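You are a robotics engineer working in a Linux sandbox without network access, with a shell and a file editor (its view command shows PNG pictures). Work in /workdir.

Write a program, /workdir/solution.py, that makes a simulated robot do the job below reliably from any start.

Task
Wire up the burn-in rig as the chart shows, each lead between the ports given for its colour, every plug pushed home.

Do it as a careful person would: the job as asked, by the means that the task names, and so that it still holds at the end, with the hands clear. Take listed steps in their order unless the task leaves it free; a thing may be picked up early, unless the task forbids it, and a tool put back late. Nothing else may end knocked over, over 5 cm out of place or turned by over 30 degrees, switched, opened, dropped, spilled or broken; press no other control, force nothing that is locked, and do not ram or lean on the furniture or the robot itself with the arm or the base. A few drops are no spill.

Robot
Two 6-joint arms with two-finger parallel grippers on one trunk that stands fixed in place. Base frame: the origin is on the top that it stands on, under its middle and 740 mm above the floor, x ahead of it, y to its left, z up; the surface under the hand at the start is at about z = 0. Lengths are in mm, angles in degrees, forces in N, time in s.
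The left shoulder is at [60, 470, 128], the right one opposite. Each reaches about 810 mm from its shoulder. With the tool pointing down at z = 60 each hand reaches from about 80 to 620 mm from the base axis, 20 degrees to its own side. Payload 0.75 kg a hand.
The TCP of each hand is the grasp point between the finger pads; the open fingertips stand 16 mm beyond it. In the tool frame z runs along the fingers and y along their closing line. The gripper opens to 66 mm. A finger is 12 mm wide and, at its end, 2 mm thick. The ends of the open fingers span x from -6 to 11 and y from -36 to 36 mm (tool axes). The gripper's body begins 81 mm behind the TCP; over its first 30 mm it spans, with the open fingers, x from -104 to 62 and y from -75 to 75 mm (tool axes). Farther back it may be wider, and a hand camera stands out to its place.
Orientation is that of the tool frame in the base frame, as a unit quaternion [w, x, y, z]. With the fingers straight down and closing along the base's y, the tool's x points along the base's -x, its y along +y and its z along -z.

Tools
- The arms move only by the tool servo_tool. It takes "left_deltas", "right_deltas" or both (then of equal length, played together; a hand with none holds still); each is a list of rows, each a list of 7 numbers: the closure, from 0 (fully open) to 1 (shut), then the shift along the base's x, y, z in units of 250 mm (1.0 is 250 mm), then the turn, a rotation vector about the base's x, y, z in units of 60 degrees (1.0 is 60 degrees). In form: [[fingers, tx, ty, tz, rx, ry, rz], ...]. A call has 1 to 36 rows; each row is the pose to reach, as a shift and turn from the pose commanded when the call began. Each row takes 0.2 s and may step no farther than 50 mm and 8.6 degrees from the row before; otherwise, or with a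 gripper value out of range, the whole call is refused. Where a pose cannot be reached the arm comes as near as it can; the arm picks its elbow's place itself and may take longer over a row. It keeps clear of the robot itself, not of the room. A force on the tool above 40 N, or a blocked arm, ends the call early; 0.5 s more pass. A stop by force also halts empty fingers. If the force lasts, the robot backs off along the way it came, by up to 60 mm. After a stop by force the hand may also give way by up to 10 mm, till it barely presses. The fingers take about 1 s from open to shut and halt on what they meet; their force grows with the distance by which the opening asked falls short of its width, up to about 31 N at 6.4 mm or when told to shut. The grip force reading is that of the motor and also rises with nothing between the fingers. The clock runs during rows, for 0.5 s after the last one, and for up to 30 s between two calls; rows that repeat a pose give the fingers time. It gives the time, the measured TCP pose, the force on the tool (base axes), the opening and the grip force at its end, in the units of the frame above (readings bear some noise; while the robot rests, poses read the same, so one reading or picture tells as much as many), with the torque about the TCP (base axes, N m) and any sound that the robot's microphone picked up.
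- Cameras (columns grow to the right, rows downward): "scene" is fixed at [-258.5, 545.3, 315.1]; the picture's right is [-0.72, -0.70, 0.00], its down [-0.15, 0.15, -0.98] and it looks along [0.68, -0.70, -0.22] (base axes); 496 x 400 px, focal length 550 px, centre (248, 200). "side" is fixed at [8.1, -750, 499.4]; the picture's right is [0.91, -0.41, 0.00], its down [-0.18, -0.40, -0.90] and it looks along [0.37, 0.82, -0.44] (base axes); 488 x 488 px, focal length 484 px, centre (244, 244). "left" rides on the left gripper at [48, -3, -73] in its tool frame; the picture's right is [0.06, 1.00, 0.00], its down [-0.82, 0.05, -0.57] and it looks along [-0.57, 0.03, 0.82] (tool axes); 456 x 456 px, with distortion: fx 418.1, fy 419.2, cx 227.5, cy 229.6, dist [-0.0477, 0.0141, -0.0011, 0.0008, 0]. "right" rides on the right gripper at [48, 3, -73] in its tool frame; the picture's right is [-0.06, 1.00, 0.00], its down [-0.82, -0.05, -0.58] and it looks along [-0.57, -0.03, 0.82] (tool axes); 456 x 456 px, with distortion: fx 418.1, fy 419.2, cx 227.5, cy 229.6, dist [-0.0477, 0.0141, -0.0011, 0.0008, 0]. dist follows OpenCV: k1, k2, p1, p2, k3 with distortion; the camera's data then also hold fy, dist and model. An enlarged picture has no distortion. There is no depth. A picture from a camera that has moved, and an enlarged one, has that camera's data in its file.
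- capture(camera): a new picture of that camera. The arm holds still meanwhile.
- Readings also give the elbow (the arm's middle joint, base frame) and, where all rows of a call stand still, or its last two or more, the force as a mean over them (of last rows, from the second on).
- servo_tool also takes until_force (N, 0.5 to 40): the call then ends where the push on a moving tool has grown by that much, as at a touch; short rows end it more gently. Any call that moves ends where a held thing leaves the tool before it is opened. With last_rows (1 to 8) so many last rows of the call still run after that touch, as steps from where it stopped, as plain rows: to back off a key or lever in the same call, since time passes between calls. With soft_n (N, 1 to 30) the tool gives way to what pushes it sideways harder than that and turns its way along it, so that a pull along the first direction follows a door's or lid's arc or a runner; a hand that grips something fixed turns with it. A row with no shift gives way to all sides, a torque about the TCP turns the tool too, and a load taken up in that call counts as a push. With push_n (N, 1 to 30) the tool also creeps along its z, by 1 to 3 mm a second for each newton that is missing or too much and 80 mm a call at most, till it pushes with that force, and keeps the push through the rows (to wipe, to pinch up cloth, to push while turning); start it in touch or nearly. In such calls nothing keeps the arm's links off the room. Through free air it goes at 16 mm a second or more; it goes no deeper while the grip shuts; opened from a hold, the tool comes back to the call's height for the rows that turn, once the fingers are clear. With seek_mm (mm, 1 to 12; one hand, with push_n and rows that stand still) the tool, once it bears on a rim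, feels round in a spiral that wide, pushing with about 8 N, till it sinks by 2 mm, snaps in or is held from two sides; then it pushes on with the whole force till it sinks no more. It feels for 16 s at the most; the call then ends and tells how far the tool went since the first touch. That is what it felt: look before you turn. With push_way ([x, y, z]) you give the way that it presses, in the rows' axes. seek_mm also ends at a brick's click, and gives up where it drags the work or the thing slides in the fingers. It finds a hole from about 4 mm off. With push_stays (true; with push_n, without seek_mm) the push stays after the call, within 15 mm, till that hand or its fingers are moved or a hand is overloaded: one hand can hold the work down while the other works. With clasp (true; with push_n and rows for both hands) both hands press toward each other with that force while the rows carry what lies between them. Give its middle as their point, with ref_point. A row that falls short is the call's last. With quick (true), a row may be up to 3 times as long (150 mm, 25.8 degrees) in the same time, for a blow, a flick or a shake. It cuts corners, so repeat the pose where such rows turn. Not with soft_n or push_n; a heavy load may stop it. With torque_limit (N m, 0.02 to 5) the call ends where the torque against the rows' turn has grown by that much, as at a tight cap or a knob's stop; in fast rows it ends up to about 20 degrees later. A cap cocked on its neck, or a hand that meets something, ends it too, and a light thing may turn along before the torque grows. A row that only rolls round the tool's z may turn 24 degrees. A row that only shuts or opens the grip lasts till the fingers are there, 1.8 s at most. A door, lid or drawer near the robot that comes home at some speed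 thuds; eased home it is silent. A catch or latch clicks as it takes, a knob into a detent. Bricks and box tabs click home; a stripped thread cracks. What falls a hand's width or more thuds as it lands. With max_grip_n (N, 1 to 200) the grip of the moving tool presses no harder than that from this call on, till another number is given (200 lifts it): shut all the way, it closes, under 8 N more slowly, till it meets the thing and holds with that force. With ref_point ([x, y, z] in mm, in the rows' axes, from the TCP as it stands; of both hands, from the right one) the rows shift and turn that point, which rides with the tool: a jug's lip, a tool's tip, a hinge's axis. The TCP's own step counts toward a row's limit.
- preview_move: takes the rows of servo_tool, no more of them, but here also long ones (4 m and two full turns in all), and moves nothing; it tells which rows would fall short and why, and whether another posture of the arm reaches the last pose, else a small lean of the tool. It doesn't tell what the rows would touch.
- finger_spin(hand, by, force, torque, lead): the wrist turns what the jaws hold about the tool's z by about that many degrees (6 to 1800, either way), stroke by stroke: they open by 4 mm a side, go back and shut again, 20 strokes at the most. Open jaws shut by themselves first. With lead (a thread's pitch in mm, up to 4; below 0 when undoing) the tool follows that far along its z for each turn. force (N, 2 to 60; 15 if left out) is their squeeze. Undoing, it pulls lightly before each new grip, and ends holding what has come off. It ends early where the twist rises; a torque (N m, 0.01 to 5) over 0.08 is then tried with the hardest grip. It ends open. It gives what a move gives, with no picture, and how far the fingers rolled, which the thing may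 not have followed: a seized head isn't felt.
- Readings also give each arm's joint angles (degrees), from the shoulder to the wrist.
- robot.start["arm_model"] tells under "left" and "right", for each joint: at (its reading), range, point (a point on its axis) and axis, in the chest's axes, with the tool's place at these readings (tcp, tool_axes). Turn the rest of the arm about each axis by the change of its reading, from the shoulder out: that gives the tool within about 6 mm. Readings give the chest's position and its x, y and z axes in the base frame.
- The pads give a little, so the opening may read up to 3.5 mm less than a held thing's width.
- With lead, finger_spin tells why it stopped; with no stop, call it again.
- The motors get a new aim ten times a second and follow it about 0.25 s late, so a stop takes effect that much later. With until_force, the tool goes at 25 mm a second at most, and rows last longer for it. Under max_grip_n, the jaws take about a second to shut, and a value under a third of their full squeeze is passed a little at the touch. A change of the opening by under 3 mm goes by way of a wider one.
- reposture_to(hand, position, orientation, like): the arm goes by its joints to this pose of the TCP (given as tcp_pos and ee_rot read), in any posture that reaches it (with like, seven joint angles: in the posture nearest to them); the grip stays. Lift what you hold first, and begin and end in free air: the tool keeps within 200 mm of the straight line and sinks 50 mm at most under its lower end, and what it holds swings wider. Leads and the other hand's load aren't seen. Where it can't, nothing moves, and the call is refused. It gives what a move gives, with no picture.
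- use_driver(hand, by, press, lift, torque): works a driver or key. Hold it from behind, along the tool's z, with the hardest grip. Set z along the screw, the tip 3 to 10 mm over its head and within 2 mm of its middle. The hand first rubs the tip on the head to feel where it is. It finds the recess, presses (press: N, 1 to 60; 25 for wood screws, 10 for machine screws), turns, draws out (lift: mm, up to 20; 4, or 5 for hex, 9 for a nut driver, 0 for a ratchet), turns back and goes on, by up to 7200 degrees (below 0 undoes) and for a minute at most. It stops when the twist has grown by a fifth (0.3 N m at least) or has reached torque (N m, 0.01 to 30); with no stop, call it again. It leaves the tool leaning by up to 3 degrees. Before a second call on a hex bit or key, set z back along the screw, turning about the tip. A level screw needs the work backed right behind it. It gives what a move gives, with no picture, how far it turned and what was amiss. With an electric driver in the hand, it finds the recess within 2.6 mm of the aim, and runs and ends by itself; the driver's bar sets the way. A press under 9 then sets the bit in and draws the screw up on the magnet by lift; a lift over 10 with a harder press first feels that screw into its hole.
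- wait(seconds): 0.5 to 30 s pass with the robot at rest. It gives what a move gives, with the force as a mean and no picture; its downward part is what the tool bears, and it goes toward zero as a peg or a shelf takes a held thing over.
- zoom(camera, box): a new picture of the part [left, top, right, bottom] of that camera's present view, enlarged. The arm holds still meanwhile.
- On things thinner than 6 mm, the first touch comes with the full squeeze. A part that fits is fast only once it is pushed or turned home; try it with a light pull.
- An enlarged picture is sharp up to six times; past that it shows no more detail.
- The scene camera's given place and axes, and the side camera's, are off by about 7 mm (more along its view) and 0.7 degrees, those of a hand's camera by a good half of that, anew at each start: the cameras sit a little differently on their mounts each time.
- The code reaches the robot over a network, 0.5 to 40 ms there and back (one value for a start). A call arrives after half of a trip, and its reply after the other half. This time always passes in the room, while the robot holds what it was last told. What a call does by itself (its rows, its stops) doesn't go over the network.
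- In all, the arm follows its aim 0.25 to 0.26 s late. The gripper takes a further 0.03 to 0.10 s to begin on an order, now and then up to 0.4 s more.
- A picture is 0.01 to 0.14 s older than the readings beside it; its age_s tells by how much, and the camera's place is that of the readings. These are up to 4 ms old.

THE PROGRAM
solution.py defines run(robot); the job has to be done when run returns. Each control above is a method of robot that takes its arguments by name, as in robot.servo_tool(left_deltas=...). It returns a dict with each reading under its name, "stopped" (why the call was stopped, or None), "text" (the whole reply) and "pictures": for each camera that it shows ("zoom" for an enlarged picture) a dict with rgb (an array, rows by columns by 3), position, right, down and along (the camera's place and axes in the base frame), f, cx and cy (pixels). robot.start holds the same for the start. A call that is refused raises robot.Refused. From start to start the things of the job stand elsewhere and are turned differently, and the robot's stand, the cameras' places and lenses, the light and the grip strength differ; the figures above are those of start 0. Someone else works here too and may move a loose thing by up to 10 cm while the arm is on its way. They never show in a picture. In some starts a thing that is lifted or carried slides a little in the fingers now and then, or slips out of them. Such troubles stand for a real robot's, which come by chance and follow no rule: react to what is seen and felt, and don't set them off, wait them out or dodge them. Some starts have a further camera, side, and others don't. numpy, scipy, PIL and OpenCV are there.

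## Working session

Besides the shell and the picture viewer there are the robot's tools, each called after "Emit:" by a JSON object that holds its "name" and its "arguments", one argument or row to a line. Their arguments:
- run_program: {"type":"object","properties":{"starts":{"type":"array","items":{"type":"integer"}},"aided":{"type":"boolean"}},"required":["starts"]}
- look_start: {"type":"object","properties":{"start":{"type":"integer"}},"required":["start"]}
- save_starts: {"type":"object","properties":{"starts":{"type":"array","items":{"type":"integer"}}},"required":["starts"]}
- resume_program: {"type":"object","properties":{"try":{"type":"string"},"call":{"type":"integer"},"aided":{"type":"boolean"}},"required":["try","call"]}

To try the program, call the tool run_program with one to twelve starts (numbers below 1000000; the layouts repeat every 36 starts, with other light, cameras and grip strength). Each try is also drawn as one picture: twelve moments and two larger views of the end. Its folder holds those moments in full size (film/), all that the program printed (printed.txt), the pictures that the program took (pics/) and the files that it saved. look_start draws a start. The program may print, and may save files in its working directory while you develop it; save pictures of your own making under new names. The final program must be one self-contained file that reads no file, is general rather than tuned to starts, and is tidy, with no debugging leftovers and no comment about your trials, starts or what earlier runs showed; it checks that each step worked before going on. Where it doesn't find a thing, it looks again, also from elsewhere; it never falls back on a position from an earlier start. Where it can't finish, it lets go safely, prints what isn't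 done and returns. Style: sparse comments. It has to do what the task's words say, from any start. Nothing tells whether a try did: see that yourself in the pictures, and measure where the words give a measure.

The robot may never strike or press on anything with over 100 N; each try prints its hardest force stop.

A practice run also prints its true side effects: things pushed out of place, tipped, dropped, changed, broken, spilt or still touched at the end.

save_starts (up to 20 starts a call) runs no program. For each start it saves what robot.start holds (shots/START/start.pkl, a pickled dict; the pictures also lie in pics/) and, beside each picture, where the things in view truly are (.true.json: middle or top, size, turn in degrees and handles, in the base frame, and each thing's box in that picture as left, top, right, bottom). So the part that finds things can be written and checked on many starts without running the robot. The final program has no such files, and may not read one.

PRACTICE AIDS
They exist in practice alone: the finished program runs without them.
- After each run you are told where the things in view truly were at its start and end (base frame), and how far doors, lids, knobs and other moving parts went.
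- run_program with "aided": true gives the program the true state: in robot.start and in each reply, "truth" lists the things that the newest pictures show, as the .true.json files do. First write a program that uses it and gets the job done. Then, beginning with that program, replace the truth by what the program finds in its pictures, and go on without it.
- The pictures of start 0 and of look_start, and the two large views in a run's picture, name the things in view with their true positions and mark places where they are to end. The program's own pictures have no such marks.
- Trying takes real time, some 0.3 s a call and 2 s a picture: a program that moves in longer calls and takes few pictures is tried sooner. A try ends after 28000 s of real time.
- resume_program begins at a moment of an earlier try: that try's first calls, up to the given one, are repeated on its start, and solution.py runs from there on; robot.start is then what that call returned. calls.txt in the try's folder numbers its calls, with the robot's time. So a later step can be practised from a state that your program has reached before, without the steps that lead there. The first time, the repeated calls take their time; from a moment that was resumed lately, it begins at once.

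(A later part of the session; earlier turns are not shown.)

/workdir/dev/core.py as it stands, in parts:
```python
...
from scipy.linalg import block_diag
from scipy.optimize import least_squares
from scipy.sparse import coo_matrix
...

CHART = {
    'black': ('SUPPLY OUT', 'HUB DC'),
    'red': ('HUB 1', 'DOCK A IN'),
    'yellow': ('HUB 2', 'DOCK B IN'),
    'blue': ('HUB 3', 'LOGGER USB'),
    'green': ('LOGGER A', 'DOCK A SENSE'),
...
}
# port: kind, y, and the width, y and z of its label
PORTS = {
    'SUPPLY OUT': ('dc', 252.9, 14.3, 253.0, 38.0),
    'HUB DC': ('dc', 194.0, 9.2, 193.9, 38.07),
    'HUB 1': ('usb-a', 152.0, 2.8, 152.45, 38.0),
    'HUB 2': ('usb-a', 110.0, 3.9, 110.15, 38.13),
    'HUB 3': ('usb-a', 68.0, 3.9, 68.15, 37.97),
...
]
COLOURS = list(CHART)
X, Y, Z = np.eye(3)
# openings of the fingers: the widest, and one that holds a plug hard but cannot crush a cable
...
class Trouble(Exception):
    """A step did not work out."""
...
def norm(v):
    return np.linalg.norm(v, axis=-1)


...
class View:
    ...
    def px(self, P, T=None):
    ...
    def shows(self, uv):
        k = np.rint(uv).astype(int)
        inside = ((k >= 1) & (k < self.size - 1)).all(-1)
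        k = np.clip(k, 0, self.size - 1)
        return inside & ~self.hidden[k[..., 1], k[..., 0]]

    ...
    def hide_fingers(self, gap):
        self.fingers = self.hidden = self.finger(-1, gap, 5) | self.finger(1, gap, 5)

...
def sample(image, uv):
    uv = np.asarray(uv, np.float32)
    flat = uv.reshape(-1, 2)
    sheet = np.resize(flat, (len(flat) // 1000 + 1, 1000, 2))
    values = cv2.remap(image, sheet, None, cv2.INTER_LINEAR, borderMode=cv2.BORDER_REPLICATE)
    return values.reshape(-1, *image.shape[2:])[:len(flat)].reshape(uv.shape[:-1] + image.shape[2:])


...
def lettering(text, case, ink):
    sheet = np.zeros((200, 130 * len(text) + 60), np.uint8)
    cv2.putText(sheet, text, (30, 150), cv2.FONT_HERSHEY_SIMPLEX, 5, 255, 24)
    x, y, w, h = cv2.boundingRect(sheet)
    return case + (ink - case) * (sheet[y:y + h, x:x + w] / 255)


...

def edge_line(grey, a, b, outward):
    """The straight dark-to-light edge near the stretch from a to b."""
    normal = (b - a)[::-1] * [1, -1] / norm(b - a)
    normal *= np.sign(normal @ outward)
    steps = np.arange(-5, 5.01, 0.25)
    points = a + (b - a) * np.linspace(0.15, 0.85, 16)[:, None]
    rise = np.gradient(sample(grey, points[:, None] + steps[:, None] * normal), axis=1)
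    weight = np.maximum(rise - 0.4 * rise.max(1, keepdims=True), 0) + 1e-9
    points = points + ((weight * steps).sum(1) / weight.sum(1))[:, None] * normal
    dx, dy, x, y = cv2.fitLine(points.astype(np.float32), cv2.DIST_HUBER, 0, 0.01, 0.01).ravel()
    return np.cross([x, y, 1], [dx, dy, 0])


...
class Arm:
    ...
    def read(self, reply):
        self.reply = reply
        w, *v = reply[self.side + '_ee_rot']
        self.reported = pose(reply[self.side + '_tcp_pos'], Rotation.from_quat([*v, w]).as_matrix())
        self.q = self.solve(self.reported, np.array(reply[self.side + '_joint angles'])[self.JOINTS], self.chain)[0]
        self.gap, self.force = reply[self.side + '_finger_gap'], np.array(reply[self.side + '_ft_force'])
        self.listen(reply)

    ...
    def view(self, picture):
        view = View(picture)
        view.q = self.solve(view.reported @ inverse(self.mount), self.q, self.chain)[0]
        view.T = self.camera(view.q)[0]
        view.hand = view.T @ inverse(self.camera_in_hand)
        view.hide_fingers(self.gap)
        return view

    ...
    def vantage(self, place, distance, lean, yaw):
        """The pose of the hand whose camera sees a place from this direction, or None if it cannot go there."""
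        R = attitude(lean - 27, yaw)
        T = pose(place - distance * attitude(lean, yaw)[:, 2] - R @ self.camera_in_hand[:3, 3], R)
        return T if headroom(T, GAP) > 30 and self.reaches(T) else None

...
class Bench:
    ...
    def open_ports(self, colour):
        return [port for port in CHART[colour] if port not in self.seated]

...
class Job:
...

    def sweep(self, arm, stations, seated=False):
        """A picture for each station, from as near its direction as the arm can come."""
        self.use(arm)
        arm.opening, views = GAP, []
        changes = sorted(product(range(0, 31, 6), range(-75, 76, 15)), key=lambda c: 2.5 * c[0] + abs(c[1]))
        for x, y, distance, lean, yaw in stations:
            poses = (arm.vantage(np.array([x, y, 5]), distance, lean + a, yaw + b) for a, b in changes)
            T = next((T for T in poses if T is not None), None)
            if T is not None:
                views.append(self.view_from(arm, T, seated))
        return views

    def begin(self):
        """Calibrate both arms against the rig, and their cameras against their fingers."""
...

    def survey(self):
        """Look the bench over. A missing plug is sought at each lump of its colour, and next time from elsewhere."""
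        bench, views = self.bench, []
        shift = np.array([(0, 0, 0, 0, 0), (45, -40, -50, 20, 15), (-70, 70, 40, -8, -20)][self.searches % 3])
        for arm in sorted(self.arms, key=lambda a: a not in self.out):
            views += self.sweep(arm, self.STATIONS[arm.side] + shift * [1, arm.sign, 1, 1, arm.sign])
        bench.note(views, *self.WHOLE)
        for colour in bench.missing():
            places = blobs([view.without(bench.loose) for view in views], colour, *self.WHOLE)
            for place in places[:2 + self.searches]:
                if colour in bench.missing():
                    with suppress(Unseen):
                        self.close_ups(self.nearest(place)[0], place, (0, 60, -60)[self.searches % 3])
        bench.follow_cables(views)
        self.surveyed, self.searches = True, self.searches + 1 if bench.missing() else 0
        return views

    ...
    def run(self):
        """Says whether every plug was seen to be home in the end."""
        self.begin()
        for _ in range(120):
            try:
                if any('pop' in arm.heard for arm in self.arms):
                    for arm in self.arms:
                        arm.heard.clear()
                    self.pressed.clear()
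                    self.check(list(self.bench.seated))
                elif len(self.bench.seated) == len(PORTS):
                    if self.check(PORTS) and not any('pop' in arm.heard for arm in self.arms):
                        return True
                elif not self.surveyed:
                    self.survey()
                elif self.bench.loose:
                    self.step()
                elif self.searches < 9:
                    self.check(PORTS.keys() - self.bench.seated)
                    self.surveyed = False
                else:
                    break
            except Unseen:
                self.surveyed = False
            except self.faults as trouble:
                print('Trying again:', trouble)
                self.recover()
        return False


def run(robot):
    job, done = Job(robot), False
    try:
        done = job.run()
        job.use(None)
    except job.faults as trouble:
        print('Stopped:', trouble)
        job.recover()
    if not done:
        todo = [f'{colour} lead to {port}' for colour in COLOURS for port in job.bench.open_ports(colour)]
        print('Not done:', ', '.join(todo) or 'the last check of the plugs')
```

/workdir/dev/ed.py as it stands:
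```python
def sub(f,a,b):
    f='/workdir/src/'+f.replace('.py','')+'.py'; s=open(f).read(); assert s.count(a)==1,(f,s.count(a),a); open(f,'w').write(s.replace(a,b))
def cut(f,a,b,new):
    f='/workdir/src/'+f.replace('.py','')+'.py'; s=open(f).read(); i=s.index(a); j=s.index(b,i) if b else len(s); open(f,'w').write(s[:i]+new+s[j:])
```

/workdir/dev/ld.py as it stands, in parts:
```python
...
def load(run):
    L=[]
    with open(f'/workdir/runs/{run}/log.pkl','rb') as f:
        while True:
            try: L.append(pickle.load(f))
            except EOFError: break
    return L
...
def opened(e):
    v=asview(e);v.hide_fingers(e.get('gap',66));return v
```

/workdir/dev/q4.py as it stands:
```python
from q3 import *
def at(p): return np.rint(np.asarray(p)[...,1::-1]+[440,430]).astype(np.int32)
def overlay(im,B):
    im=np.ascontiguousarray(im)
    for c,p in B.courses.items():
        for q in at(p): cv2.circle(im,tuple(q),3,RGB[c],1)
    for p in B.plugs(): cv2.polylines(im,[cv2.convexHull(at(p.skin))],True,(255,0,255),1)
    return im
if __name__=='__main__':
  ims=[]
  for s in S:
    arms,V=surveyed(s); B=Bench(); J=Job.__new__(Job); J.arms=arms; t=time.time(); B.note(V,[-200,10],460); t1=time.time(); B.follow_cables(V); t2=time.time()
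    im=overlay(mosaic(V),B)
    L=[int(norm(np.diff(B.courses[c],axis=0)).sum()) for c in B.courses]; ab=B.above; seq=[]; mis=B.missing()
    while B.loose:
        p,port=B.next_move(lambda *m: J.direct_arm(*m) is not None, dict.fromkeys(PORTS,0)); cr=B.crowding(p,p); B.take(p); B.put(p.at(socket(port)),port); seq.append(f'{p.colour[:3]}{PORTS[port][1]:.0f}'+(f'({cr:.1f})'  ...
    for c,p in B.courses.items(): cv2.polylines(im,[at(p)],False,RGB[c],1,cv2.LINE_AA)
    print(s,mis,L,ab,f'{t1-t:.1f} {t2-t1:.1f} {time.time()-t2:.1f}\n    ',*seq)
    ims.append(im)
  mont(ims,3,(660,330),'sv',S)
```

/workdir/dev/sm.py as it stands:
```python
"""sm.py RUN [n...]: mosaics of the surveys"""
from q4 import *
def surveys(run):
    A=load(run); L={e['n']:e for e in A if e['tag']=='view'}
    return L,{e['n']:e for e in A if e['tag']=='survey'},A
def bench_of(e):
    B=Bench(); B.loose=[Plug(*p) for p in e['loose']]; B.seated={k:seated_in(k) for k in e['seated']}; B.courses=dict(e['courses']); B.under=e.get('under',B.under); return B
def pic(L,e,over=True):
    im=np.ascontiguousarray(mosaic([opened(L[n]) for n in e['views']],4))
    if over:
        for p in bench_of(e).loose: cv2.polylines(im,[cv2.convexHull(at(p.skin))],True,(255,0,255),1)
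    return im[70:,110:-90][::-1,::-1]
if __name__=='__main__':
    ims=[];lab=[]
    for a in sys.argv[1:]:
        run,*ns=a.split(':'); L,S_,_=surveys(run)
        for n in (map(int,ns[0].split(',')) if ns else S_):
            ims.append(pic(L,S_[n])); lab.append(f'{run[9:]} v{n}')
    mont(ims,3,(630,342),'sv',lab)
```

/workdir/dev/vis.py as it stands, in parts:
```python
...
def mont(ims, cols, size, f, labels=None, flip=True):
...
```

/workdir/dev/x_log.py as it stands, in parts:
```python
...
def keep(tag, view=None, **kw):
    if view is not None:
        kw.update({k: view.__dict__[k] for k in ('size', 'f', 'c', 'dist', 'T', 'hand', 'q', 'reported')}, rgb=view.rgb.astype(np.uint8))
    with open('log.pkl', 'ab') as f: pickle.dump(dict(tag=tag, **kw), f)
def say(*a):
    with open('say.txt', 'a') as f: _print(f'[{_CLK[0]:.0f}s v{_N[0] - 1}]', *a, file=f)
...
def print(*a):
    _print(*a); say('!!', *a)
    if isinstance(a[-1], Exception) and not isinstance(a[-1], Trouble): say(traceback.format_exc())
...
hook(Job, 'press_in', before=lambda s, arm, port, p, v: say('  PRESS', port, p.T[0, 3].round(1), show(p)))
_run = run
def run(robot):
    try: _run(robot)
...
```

View /workdir/v/sv.png

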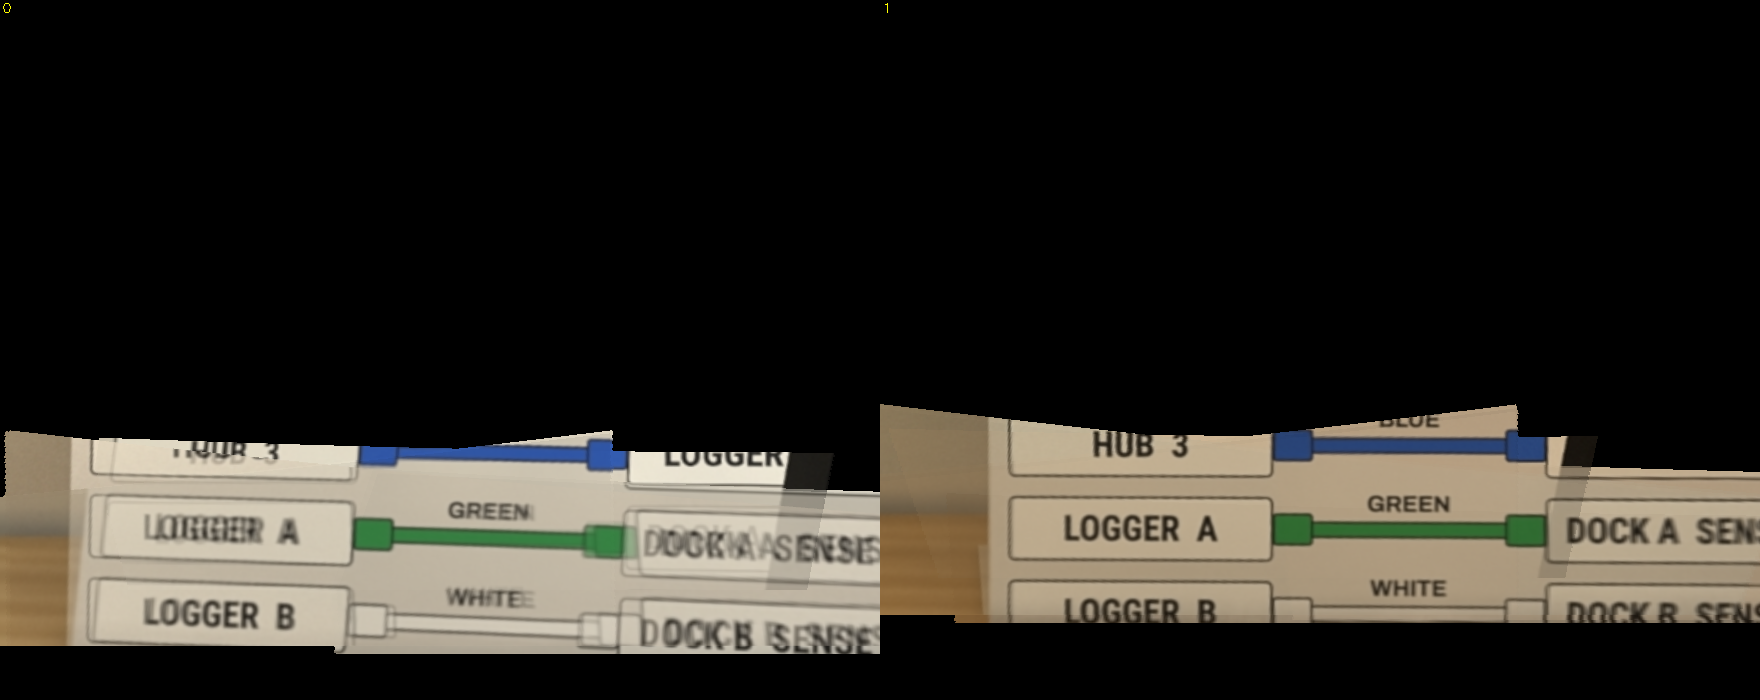

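```bash
cd /workdir/dev; cat > c2.py <<'E'
from sm import *
INKS = {'black': (0.1, 0.1, 0.1), 'red': (0.85, 0.2, 0.2), 'yellow': (1, 0.8, 0.2), 'blue': (0.2, 0.4, 0.85),
        'green': (0.25, 0.6, 0.3), 'white': (1, 1, 1)}
def likeness(ink, text):
    x, y, w, h = cv2.boundingRect((ink > 0.5 * ink.max()).astype(np.uint8))
    word = cv2.resize(lettering(text.replace(' ', ''), 0, 1), (w, h), interpolation=cv2.INTER_AREA)
    a, b = (cv2.GaussianBlur(image, (0, 0), 1.5).ravel() for image in (ink[y:y + h, x:x + w], word))
    return np.corrcoef(a, b)[0, 1] - np.log(w / h / 0.62 / len(text)) ** 2

def chart_cells(view):
    across, up = np.meshgrid(np.arange(250, -340, -0.5), np.arange(320, 0, -0.5))
    uv = view.px(np.dstack([120 + 0.34 * up, across, 0.94 * up]))
    rgb, grey = sample(view.rgb, uv), sample(view.grey, uv)
    ink = 1 - grey / (cv2.morphologyEx(grey, cv2.MORPH_CLOSE, np.ones((21, 21))) + 1e-3)
    for outline in cv2.findContours(((ink < 0.12) & view.shows(uv)).astype(np.uint8), cv2.RETR_LIST, cv2.CHAIN_APPROX_SIMPLE)[0]:
        P = outline[:, 0]
        corners = P[(P @ [[-1, 1, 1, -1], [-1, -1, 1, 1]]).argmax(0)].astype(np.float32)
        sides = norm(corners - np.roll(corners, 1, 0)) / [58, 258, 58, 258]
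        if abs(sides - 1).max() > 0.25 or abs(cv2.contourArea(outline) / cv2.contourArea(corners) - 1.04) > 0.05: continue
        H = cv2.getPerspectiveTransform(corners, np.float32([[40, 0], [298, 0], [298, 58], [40, 58]]))
        cell, text = (cv2.warpPerspective(image, H, (338, 58)) for image in (rgb, ink))
        text = text[6:-6, 43:-43]
        right = corners[:, 0].mean() > 590
        tint = cell[22:36, 12:26].mean((0, 1)) if right else cell[22:36, -26:-12].mean((0, 1))
        tint /= np.median(cell[:, 43:-43], (0, 1))
        colour = min(INKS, key=lambda c: norm(tint - INKS[c]))
        inked = np.flatnonzero(text.max(0) > 0.5 * text.max())
        cut = inked[np.diff(inked).argmax()] + 4
        scores = [sum(map(likeness, np.hsplit(text, [cut]), port.rsplit(' ', 1))) for port in PORTS]
        yield colour, right, np.array(scores), tint, cell, sides, cv2.contourArea(outline) / cv2.contourArea(corners)
if __name__=='__main__':
  ims=[];lab=[]
  for run in sys.argv[1:]:
    L,S_,A=surveys(run)
    for n in range(0,21):
        v=opened(L[n]); v.hide_fingers(66)
        for c,r,s,t,cell,sides,a in chart_cells(v):
            k=np.argsort(-s); P=list(PORTS); ok=P[k[0]]==CHART[c][int(r)]
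            print(run[9:],n,c,int(r),P[k[0]],f'{s[k[0]]:.2f}',P[k[1]],f'{s[k[1]]:.2f}',t.round(2).tolist().__repr__()[:0],np.round(t*100),np.round(sides*100),f'{a:.2f}','' if ok else 'WRONG'); ims.append(cell[::-1,::-1]); lab.append(n)
  mont(ims,5,None,'sv',lab)
E
time python3 c2.py 022_start4 022_start18 022_start2 022_start23
```

```text
4 0 white 0 LOGGER B 1.67 LOGGER A 0.49  [95. 96. 96.] [93. 96. 95. 96.] 1.03 
4 1 white 1 DOCK B SENSE 1.26 DOCK A SENSE 1.12  [110. 110. 110.] [ 95. 102.  97. 101.] 1.07 
4 4 white 0 LOGGER B 1.53 LOGGER A 0.71  [102. 102. 103.] [95. 97. 93. 97.] 1.03 
4 9 white 0 LOGGER B 1.35 LOGGER A 0.57  [104. 105. 106.] [95. 84. 95. 82.] 1.03 
4 10 green 1 DOCK A SENSE 1.14 DOCK B SENSE 1.00  [26. 63. 35.] [ 97. 101. 100. 100.] 1.04 
4 12 white 0 LOGGER B 1.51 LOGGER A 0.82  [103. 103. 105.] [91. 92. 92. 92.] 1.06 
4 16 green 1 DOCK A SENSE 1.24 DOCK B SENSE 1.12  [25. 63. 35.] [ 93. 100.  97. 100.] 1.06 
4 17 white 0 LOGGER B 1.62 LOGGER A 0.63  [101. 102. 103.] [93. 96. 93. 96.] 1.04 
18 2 black 0 HUB 3 0.81 HUB 1 0.65  [13. 12.  9.] [100.  83. 105.  76.] 1.02 WRONG
18 9 white 0 LOGGER B 1.54 LOGGER A 0.55  [109. 109. 110.] [ 95. 100.  97. 100.] 1.04 
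18 18 white 0 LOGGER B 1.47 LOGGER A 0.92  [106. 106. 107.] [ 97. 101.  93. 100.] 1.04 
2 0 white 0 LOGGER B 1.61 LOGGER A 0.50  [106. 106. 106.] [100. 100.  98. 100.] 1.04 
2 1 white 1 DOCK B SENSE 1.30 DOCK A SENSE 1.16  [95. 95. 95.] [97. 98. 95. 98.] 1.04 
2 4 white 0 LOGGER B 1.58 LOGGER A 0.62  [104. 105. 105.] [98. 99. 97. 99.] 1.02 
2 9 white 1 DOCK B SENSE 1.20 DOCK A SENSE 1.03  [106. 106. 107.] [95. 98. 93. 98.] 1.05 
2 16 white 1 DOCK B SENSE 1.21 DOCK A SENSE 1.05  [104. 105. 105.] [97. 98. 95. 99.] 1.04 
23 1 white 1 DOCK B SENSE 1.30 DOCK A SENSE 1.14  [103. 104. 104.] [91. 97. 91. 97.] 1.06 
23 8 white 0 LOGGER B 1.53 LOGGER A 0.71  [101. 102. 103.] [90. 94. 93. 94.] 1.05 
23 9 white 1 DOCK B SENSE 1.23 DOCK A SENSE 1.07  [104. 104. 104.] [95. 97. 93. 97.] 1.04 
23 12 white 0 LOGGER B 1.50 LOGGER A 0.69  [102. 102. 102.] [90. 93. 93. 93.] 1.05 
23 16 white 1 DOCK B SENSE 1.30 DOCK A SENSE 1.14  [103. 103. 104.] [95. 96. 95. 97.] 1.04 
23 17 white 0 LOGGER B 1.39 LOGGER A 0.76  [101. 101. 102.] [98. 88. 91. 88.] 1.03 
real	0m13.057s
user	0m12.734s
sys	0m1.098s
```

View /workdir/v/sv.png

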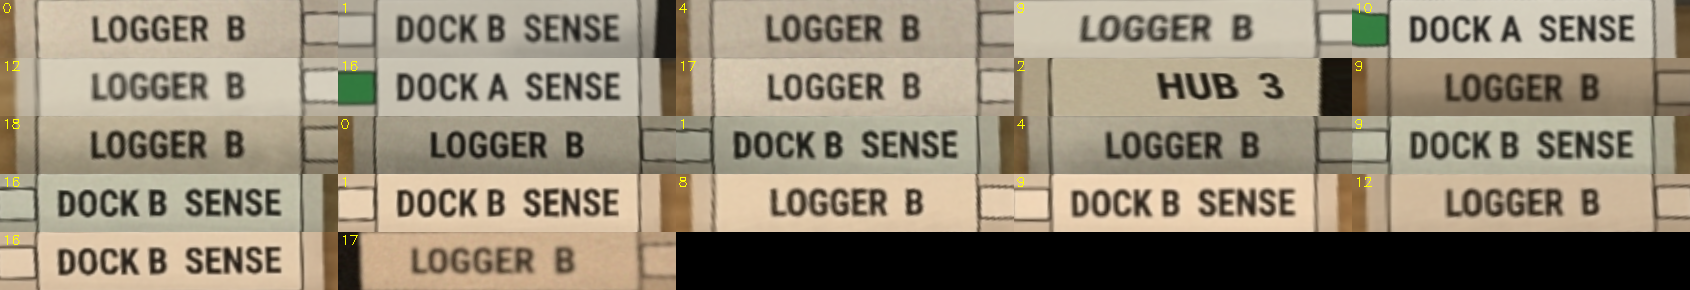

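```bash
cd /workdir/dev; python3 - <<'E'
from ed import *
cut('a_head', "CHART = {", "# port: kind", '''# how the chart prints each lead's colour, against white paper
INKS = {'black': (0.1, 0.1, 0.1), 'red': (0.85, 0.2, 0.2), 'yellow': (1, 0.8, 0.2), 'blue': (0.2, 0.4, 0.85),
        'green': (0.25, 0.6, 0.3), 'white': (1, 1, 1)}
COLOURS = list(INKS)
# the two ports of each lead, filled in when the chart is read
CHART = dict.fromkeys(COLOURS, ())
''')
sub('a_head', "COLOURS = list(CHART)\n", "")
sub('a_head', "from scipy.optimize import least_squares", "from scipy.optimize import least_squares")
sub('b_view', "def edge_line(", '''def likeness(ink, text):
    """How much a patch of print looks like this text."""
    x, y, w, h = cv2.boundingRect((ink > 0.5 * ink.max()).astype(np.uint8))
    if w < 3 or h < 12:
        return -1
    word = cv2.resize(lettering(text.replace(' ', ''), 0, 1), (w, h), interpolation=cv2.INTER_AREA)
    a, b = (cv2.GaussianBlur(image, (0, 0), 1.5).ravel() for image in (ink[y:y + h, x:x + w], word))
    return np.corrcoef(a, b)[0, 1] - np.log(w / h / 0.62 / len(text)) ** 2


def chart_entries(view):
    """For each boxed name on the chart: the colour of the lead drawn up to it, and its likeness to each port's name."""
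    across, up = np.meshgrid(np.arange(250, -340, -0.5), np.arange(330, -10, -0.5))
    uv = view.px(np.dstack([120 + 0.34 * up, across, 0.94 * up]))
    grey = sample(view.grey, uv)
    ink = 1 - grey / (cv2.dilate(cv2.blur(grey, (5, 5)), np.ones((21, 21))) + 1)
    sheet = np.dstack([sample(view.rgb, uv), ink, view.shows(uv)]).astype(np.float32)
    for outline in cv2.findContours((ink < 0.13).astype(np.uint8), cv2.RETR_LIST, cv2.CHAIN_APPROX_SIMPLE)[0]:
        corners = outline[(outline[:, 0] @ [[-1, 1, 1, -1], [-1, -1, 1, 1]]).argmax(0), 0].astype(np.float32)
        sides = norm(corners - np.roll(corners, 1, 0)) / [56, 256, 56, 256]
        if abs(sides - 1).max() > 0.25 or abs(cv2.contourArea(outline) / cv2.contourArea(corners) - 1.05) > 0.07:
            continue
        H = cv2.getPerspectiveTransform(corners, np.float32([[30, 0], [286, 0], [286, 56], [30, 56]]))
        cell = cv2.warpPerspective(sheet, H, (316, 56))
        text = cell[6:-6, 34:-34, 3]
        inked = np.flatnonzero(text.max(0) > max(0.5 * text.max(), 0.15))
        if cell[..., 4].min() < 0.5 or len(inked) < 30:
            continue
        drawn = cell[22:34, :16] if corners[:, 0].mean() > grey.shape[1] / 2 else cell[22:34, -16:]
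        tint = drawn.mean((0, 1))[:3] / np.median(cell[..., :3], (0, 1))
        words = np.hsplit(text, [inked[np.diff(inked).argmax()] + 4])
        yield (min(INKS, key=lambda colour: norm(tint - INKS[colour])),
               np.array([sum(map(likeness, words, port.rsplit(' ', 1))) for port in PORTS]))


def wiring(entries):
    """The two ports for each colour, or None while the entries leave any doubt."""
    votes = np.zeros((len(PORTS), len(COLOURS)))
    for colour, likenesses in entries:
        second, best = np.sort(likenesses)[-2:]
        votes[likenesses.argmax(), COLOURS.index(colour)] += best > 0.7 and best - second > 0.05
    chart = {colour: tuple(port for port, row in zip(PORTS, votes) if row[k] > 0.7 * row.sum())
             for k, colour in enumerate(COLOURS)}
    return chart if all(len(ports) == 2 for ports in chart.values()) else None


def edge_line(''')
sub('g_job', "def sweep(self, arm, stations, seated=False):", "def sweep(self, arm, stations, seated=False, z=5):")
sub('g_job', "np.array([x, y, 5])", "np.array([x, y, z])")
sub('g_job', "    def survey(self):", '''    def read_chart(self):
        """Each hand reads the column of names on its side, from further places as long as one is in doubt."""
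        entries = []
        for z, y, distance, lean in ((150, 110, 400, 65), (90, 90, 340, 50), (200, 130, 350, 70), (140, 60, 430, 60),
                                     (60, 150, 300, 45), (220, 90, 320, 75), (130, 170, 360, 60)):
            for arm in sorted(self.arms, key=lambda a: a not in self.out):
                for view in self.sweep(arm, [(120 + 0.36 * z, y * arm.sign - 45, distance, lean, 0)], z=z):
                    entries += chart_entries(view)
                if chart := wiring(entries):
                    return CHART.update(chart)
        raise Trouble('the chart could not be read')

    def survey(self):''')
sub('g_job', "        self.begin()\n", "        self.begin()\n        self.read_chart()\n")
sub('g_job', """        todo = [f'{colour} lead to {port}' for colour in COLOURS for port in job.bench.open_ports(colour)]
        print('Not done:', ', '.join(todo) or 'the last check of the plugs')""", """        todo = [f'no plug in {port}' for port in PORTS if port not in job.bench.seated]
        print('Not done:', ', '.join(todo) or 'the last check of the plugs')""")
E
cat > known.py <<'E'
KNOWN = {'black': ('SUPPLY OUT', 'HUB DC'), 'red': ('HUB 1', 'DOCK A IN'), 'yellow': ('HUB 2', 'DOCK B IN'), 'blue': ('HUB 3', 'LOGGER USB'), 'green': ('DOCK A SENSE', 'LOGGER A'), 'white': ('DOCK B SENSE', 'LOGGER B')}
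E
cat > mk.sh <<'E'
#!/bin/bash
# usage: mk.sh experiment.py
cd /workdir; cat src/[a-y]_*.py > solution.py; cp solution.py dev/core.py; cat dev/known.py >> dev/core.py; echo 'CHART.update(KNOWN)' >> dev/core.py
if [ $# -gt 0 ]; then cat dev/known.py "$@" >> solution.py; else python3 -c "s=open('solution.py').read(); open('solution.py','w').write(s.rstrip()+'\n')"; fi; python3 -m py_compile solution.py
E
python3 - <<'E'
s=open('x_log.py').read()
s=s.replace("_run = run\n", '''_ce = chart_entries
def chart_entries(view):
    E = list(_ce(view))
    say('chart', *[f'{c[:3]}:{list(PORTS)[s.argmax()]}:{s.max():.2f}/{s.max() - np.sort(s)[-2]:.2f}' + ' !! WRONG' * (list(PORTS)[s.argmax()] not in KNOWN[c]) for c, s in E]); keep('chart', n=view.n)
    return E
_rc = Job.read_chart
def _read(s):
    try: _rc(s)
    except Trouble as t: say('!!', t)
    say('CHART ok' if CHART == KNOWN else f'!! CHART {CHART}'); CHART.update(KNOWN)
Job.read_chart = _read
_run = run
''')
open('x_log.py','w').write(s)
E
./mk.sh dev/x_log.py; cat > c3.py <<'E'
from sm import *
R=pickle.load(open('bench36.pkl','rb'))
changes = sorted(product(range(0, 31, 6), range(-75, 76, 15)), key=lambda c: 2.5 * c[0] + abs(c[1]))
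for s in (2,4,18,19):
    arms,B=R[s]; print(s,arms[0].x[:2].round())
    for z, y, distance, lean in ((150, 110, 400, 65), (90, 90, 340, 50), (200, 130, 350, 70), (140, 60, 430, 60),(60, 150, 300, 45), (220, 90, 320, 75), (130, 170, 360, 60)):
        o=[]
        for arm in arms:
            o.append(next((((a,b),T[:3,3].round().tolist()) for a,b in changes if (T:=arm.vantage(np.array([120+.36*z,y*arm.sign-45,z]),distance,lean+a,b)) is not None),None))
        print('  ',o)
for run in sys.argv[1:]:
    L,S_,A=surveys(run)
    for n in range(0,21):
        v=opened(L[n]); v.hide_fingers(66)
        E=list(chart_entries(v))
        if E: print(run[9:],n,*[f'{c[:3]}:{list(PORTS)[s.argmax()]}:{s.max():.2f}/{s.max() - np.sort(s)[-2]:.2f}' + ' !! WRONG' * (list(PORTS)[s.argmax()] not in KNOWN[c]) for c, s in E])
E
python3 c3.py 022_start4 022_start18 022_start23
```

```text
2 [-416.   82.]
   [((0, -15), [-106.0, 143.0, 292.0]), ((0, 0), [-103.0, -161.0, 291.0])]
   [((0, -30), [-18.0, 147.0, 263.0]), ((0, 0), [-32.0, -141.0, 259.0])]
   [((0, 0), [-63.0, 88.0, 299.0]), ((0, 0), [-49.0, -181.0, 299.0])]
   [((0, -15), [-122.0, 96.0, 321.0]), ((0, 0), [-119.0, -111.0, 320.0])]
   [((0, -15), [-7.0, 148.0, 222.0]), ((0, 0), [1.0, -201.0, 216.0])]
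   [((0, -15), [-26.0, 108.0, 288.0]), ((0, 0), [-20.0, -141.0, 290.0])]
   [((0, 0), [-76.0, 128.0, 276.0]), ((0, 0), [-62.0, -221.0, 275.0])]
4 [-465.   82.]
   [((0, -15), [-94.0, 141.0, 293.0]), ((0, 0), [-101.0, -153.0, 290.0])]
   [((6, -15), [-43.0, 101.0, 241.0]), ((0, 0), [-31.0, -133.0, 258.0])]
   [((0, -15), [-42.0, 152.0, 301.0]), ((0, 0), [-47.0, -173.0, 298.0])]
   [((0, -30), [-80.0, 164.0, 321.0]), ((0, 0), [-117.0, -103.0, 318.0])]
   [((0, -30), [20.0, 180.0, 219.0]), ((0, 0), [2.0, -193.0, 215.0])]
   [((0, -15), [-14.0, 106.0, 291.0]), ((0, 0), [-19.0, -133.0, 289.0])]
   [((0, 0), [-64.0, 129.0, 276.0]), ((0, 0), [-60.0, -213.0, 273.0])]
18 [-412.  134.]
   [((0, -15), [-95.0, 143.0, 290.0]), ((0, 0), [-99.0, -157.0, 289.0])]
   [((0, -45), [23.0, 182.0, 259.0]), ((0, 0), [-29.0, -137.0, 257.0])]
   [((0, -15), [-43.0, 154.0, 298.0]), ((0, 0), [-45.0, -177.0, 298.0])]
   [((0, -30), [-80.0, 166.0, 319.0]), ((0, 0), [-116.0, -107.0, 318.0])]
   [((0, -30), [19.0, 182.0, 216.0]), ((0, 0), [3.0, -197.0, 214.0])]
   [((0, -15), [-15.0, 108.0, 288.0]), ((0, 0), [-17.0, -137.0, 289.0])]
   [((0, -15), [-56.0, 191.0, 274.0]), ((0, 0), [-59.0, -217.0, 273.0])]
19 [-470.   33.]
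   [((0, 0), [-98.0, 66.0, 288.0]), ((0, 0), [-98.0, -160.0, 290.0])]
   [((0, -15), [-22.0, 93.0, 255.0]), ((0, 0), [-29.0, -140.0, 257.0])]
   [((0, 0), [-44.0, 86.0, 297.0]), ((0, 0), [-45.0, -180.0, 298.0])]
   [((0, -15), [-104.0, 90.0, 316.0]), ((0, 0), [-115.0, -110.0, 318.0])]
   [((0, -15), [9.0, 142.0, 212.0]), ((0, 0), [4.0, -200.0, 214.0])]
   [((0, -15), [-7.0, 102.0, 288.0]), ((0, 0), [-16.0, -140.0, 289.0])]
   [((0, 0), [-57.0, 126.0, 271.0]), ((0, 0), [-58.0, -220.0, 273.0])]
4 0 whi:LOGGER B:1.59/1.21 gre:LOGGER A:1.65/1.33
4 1 whi:DOCK B SENSE:1.22/0.16 gre:DOCK A SENSE:1.10/0.12 blu:LOGGER USB:1.63/1.50
4 2 gre:LOGGER A:1.72/1.36
4 3 whi:DOCK B SENSE:1.17/0.13 gre:DOCK A SENSE:1.08/0.13
4 4 whi:LOGGER B:1.47/0.69
4 8 bla:LOGGER B:1.47/0.83 !! WRONG bla:LOGGER A:1.54/1.30 !! WRONG
4 9 whi:DOCK B SENSE:1.19/0.15
4 12 whi:LOGGER B:1.37/0.55 gre:LOGGER A:1.62/1.30
4 16 whi:DOCK B SENSE:1.27/0.14 gre:DOCK A SENSE:1.17/0.12
4 17 whi:LOGGER B:1.64/1.02 gre:LOGGER A:1.70/1.33
18 1 yel:DOCK B IN:0.41/0.16
18 3 gre:DOCK A SENSE:1.14/0.09 gre:LOGGER A:1.74/1.35
18 7 gre:LOGGER A:1.70/1.35
18 9 whi:DOCK B SENSE:1.20/0.09 whi:LOGGER B:1.55/0.76
18 10 whi:DOCK B SENSE:1.25/0.11
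18 12 gre:LOGGER A:1.60/1.35
18 16 whi:DOCK B SENSE:1.22/0.08 gre:DOCK A SENSE:1.17/0.15
18 17 gre:LOGGER A:1.73/1.36
18 18 whi:LOGGER B:1.36/0.50
23 1 whi:DOCK B SENSE:1.22/0.17 gre:DOCK A SENSE:1.11/0.11 blu:LOGGER USB:1.62/1.51
23 3 whi:DOCK B SENSE:0.97/0.10 gre:DOCK A SENSE:0.97/0.11
23 8 whi:LOGGER B:1.60/0.89 gre:LOGGER A:1.66/1.28
23 9 whi:DOCK B SENSE:1.20/0.15
23 12 whi:LOGGER B:1.66/1.10
23 16 whi:DOCK B SENSE:1.19/0.16 gre:DOCK A SENSE:1.20/0.13
23 17 whi:DOCK B SENSE:1.07/0.08 gre:DOCK A SENSE:1.01/0.11
```

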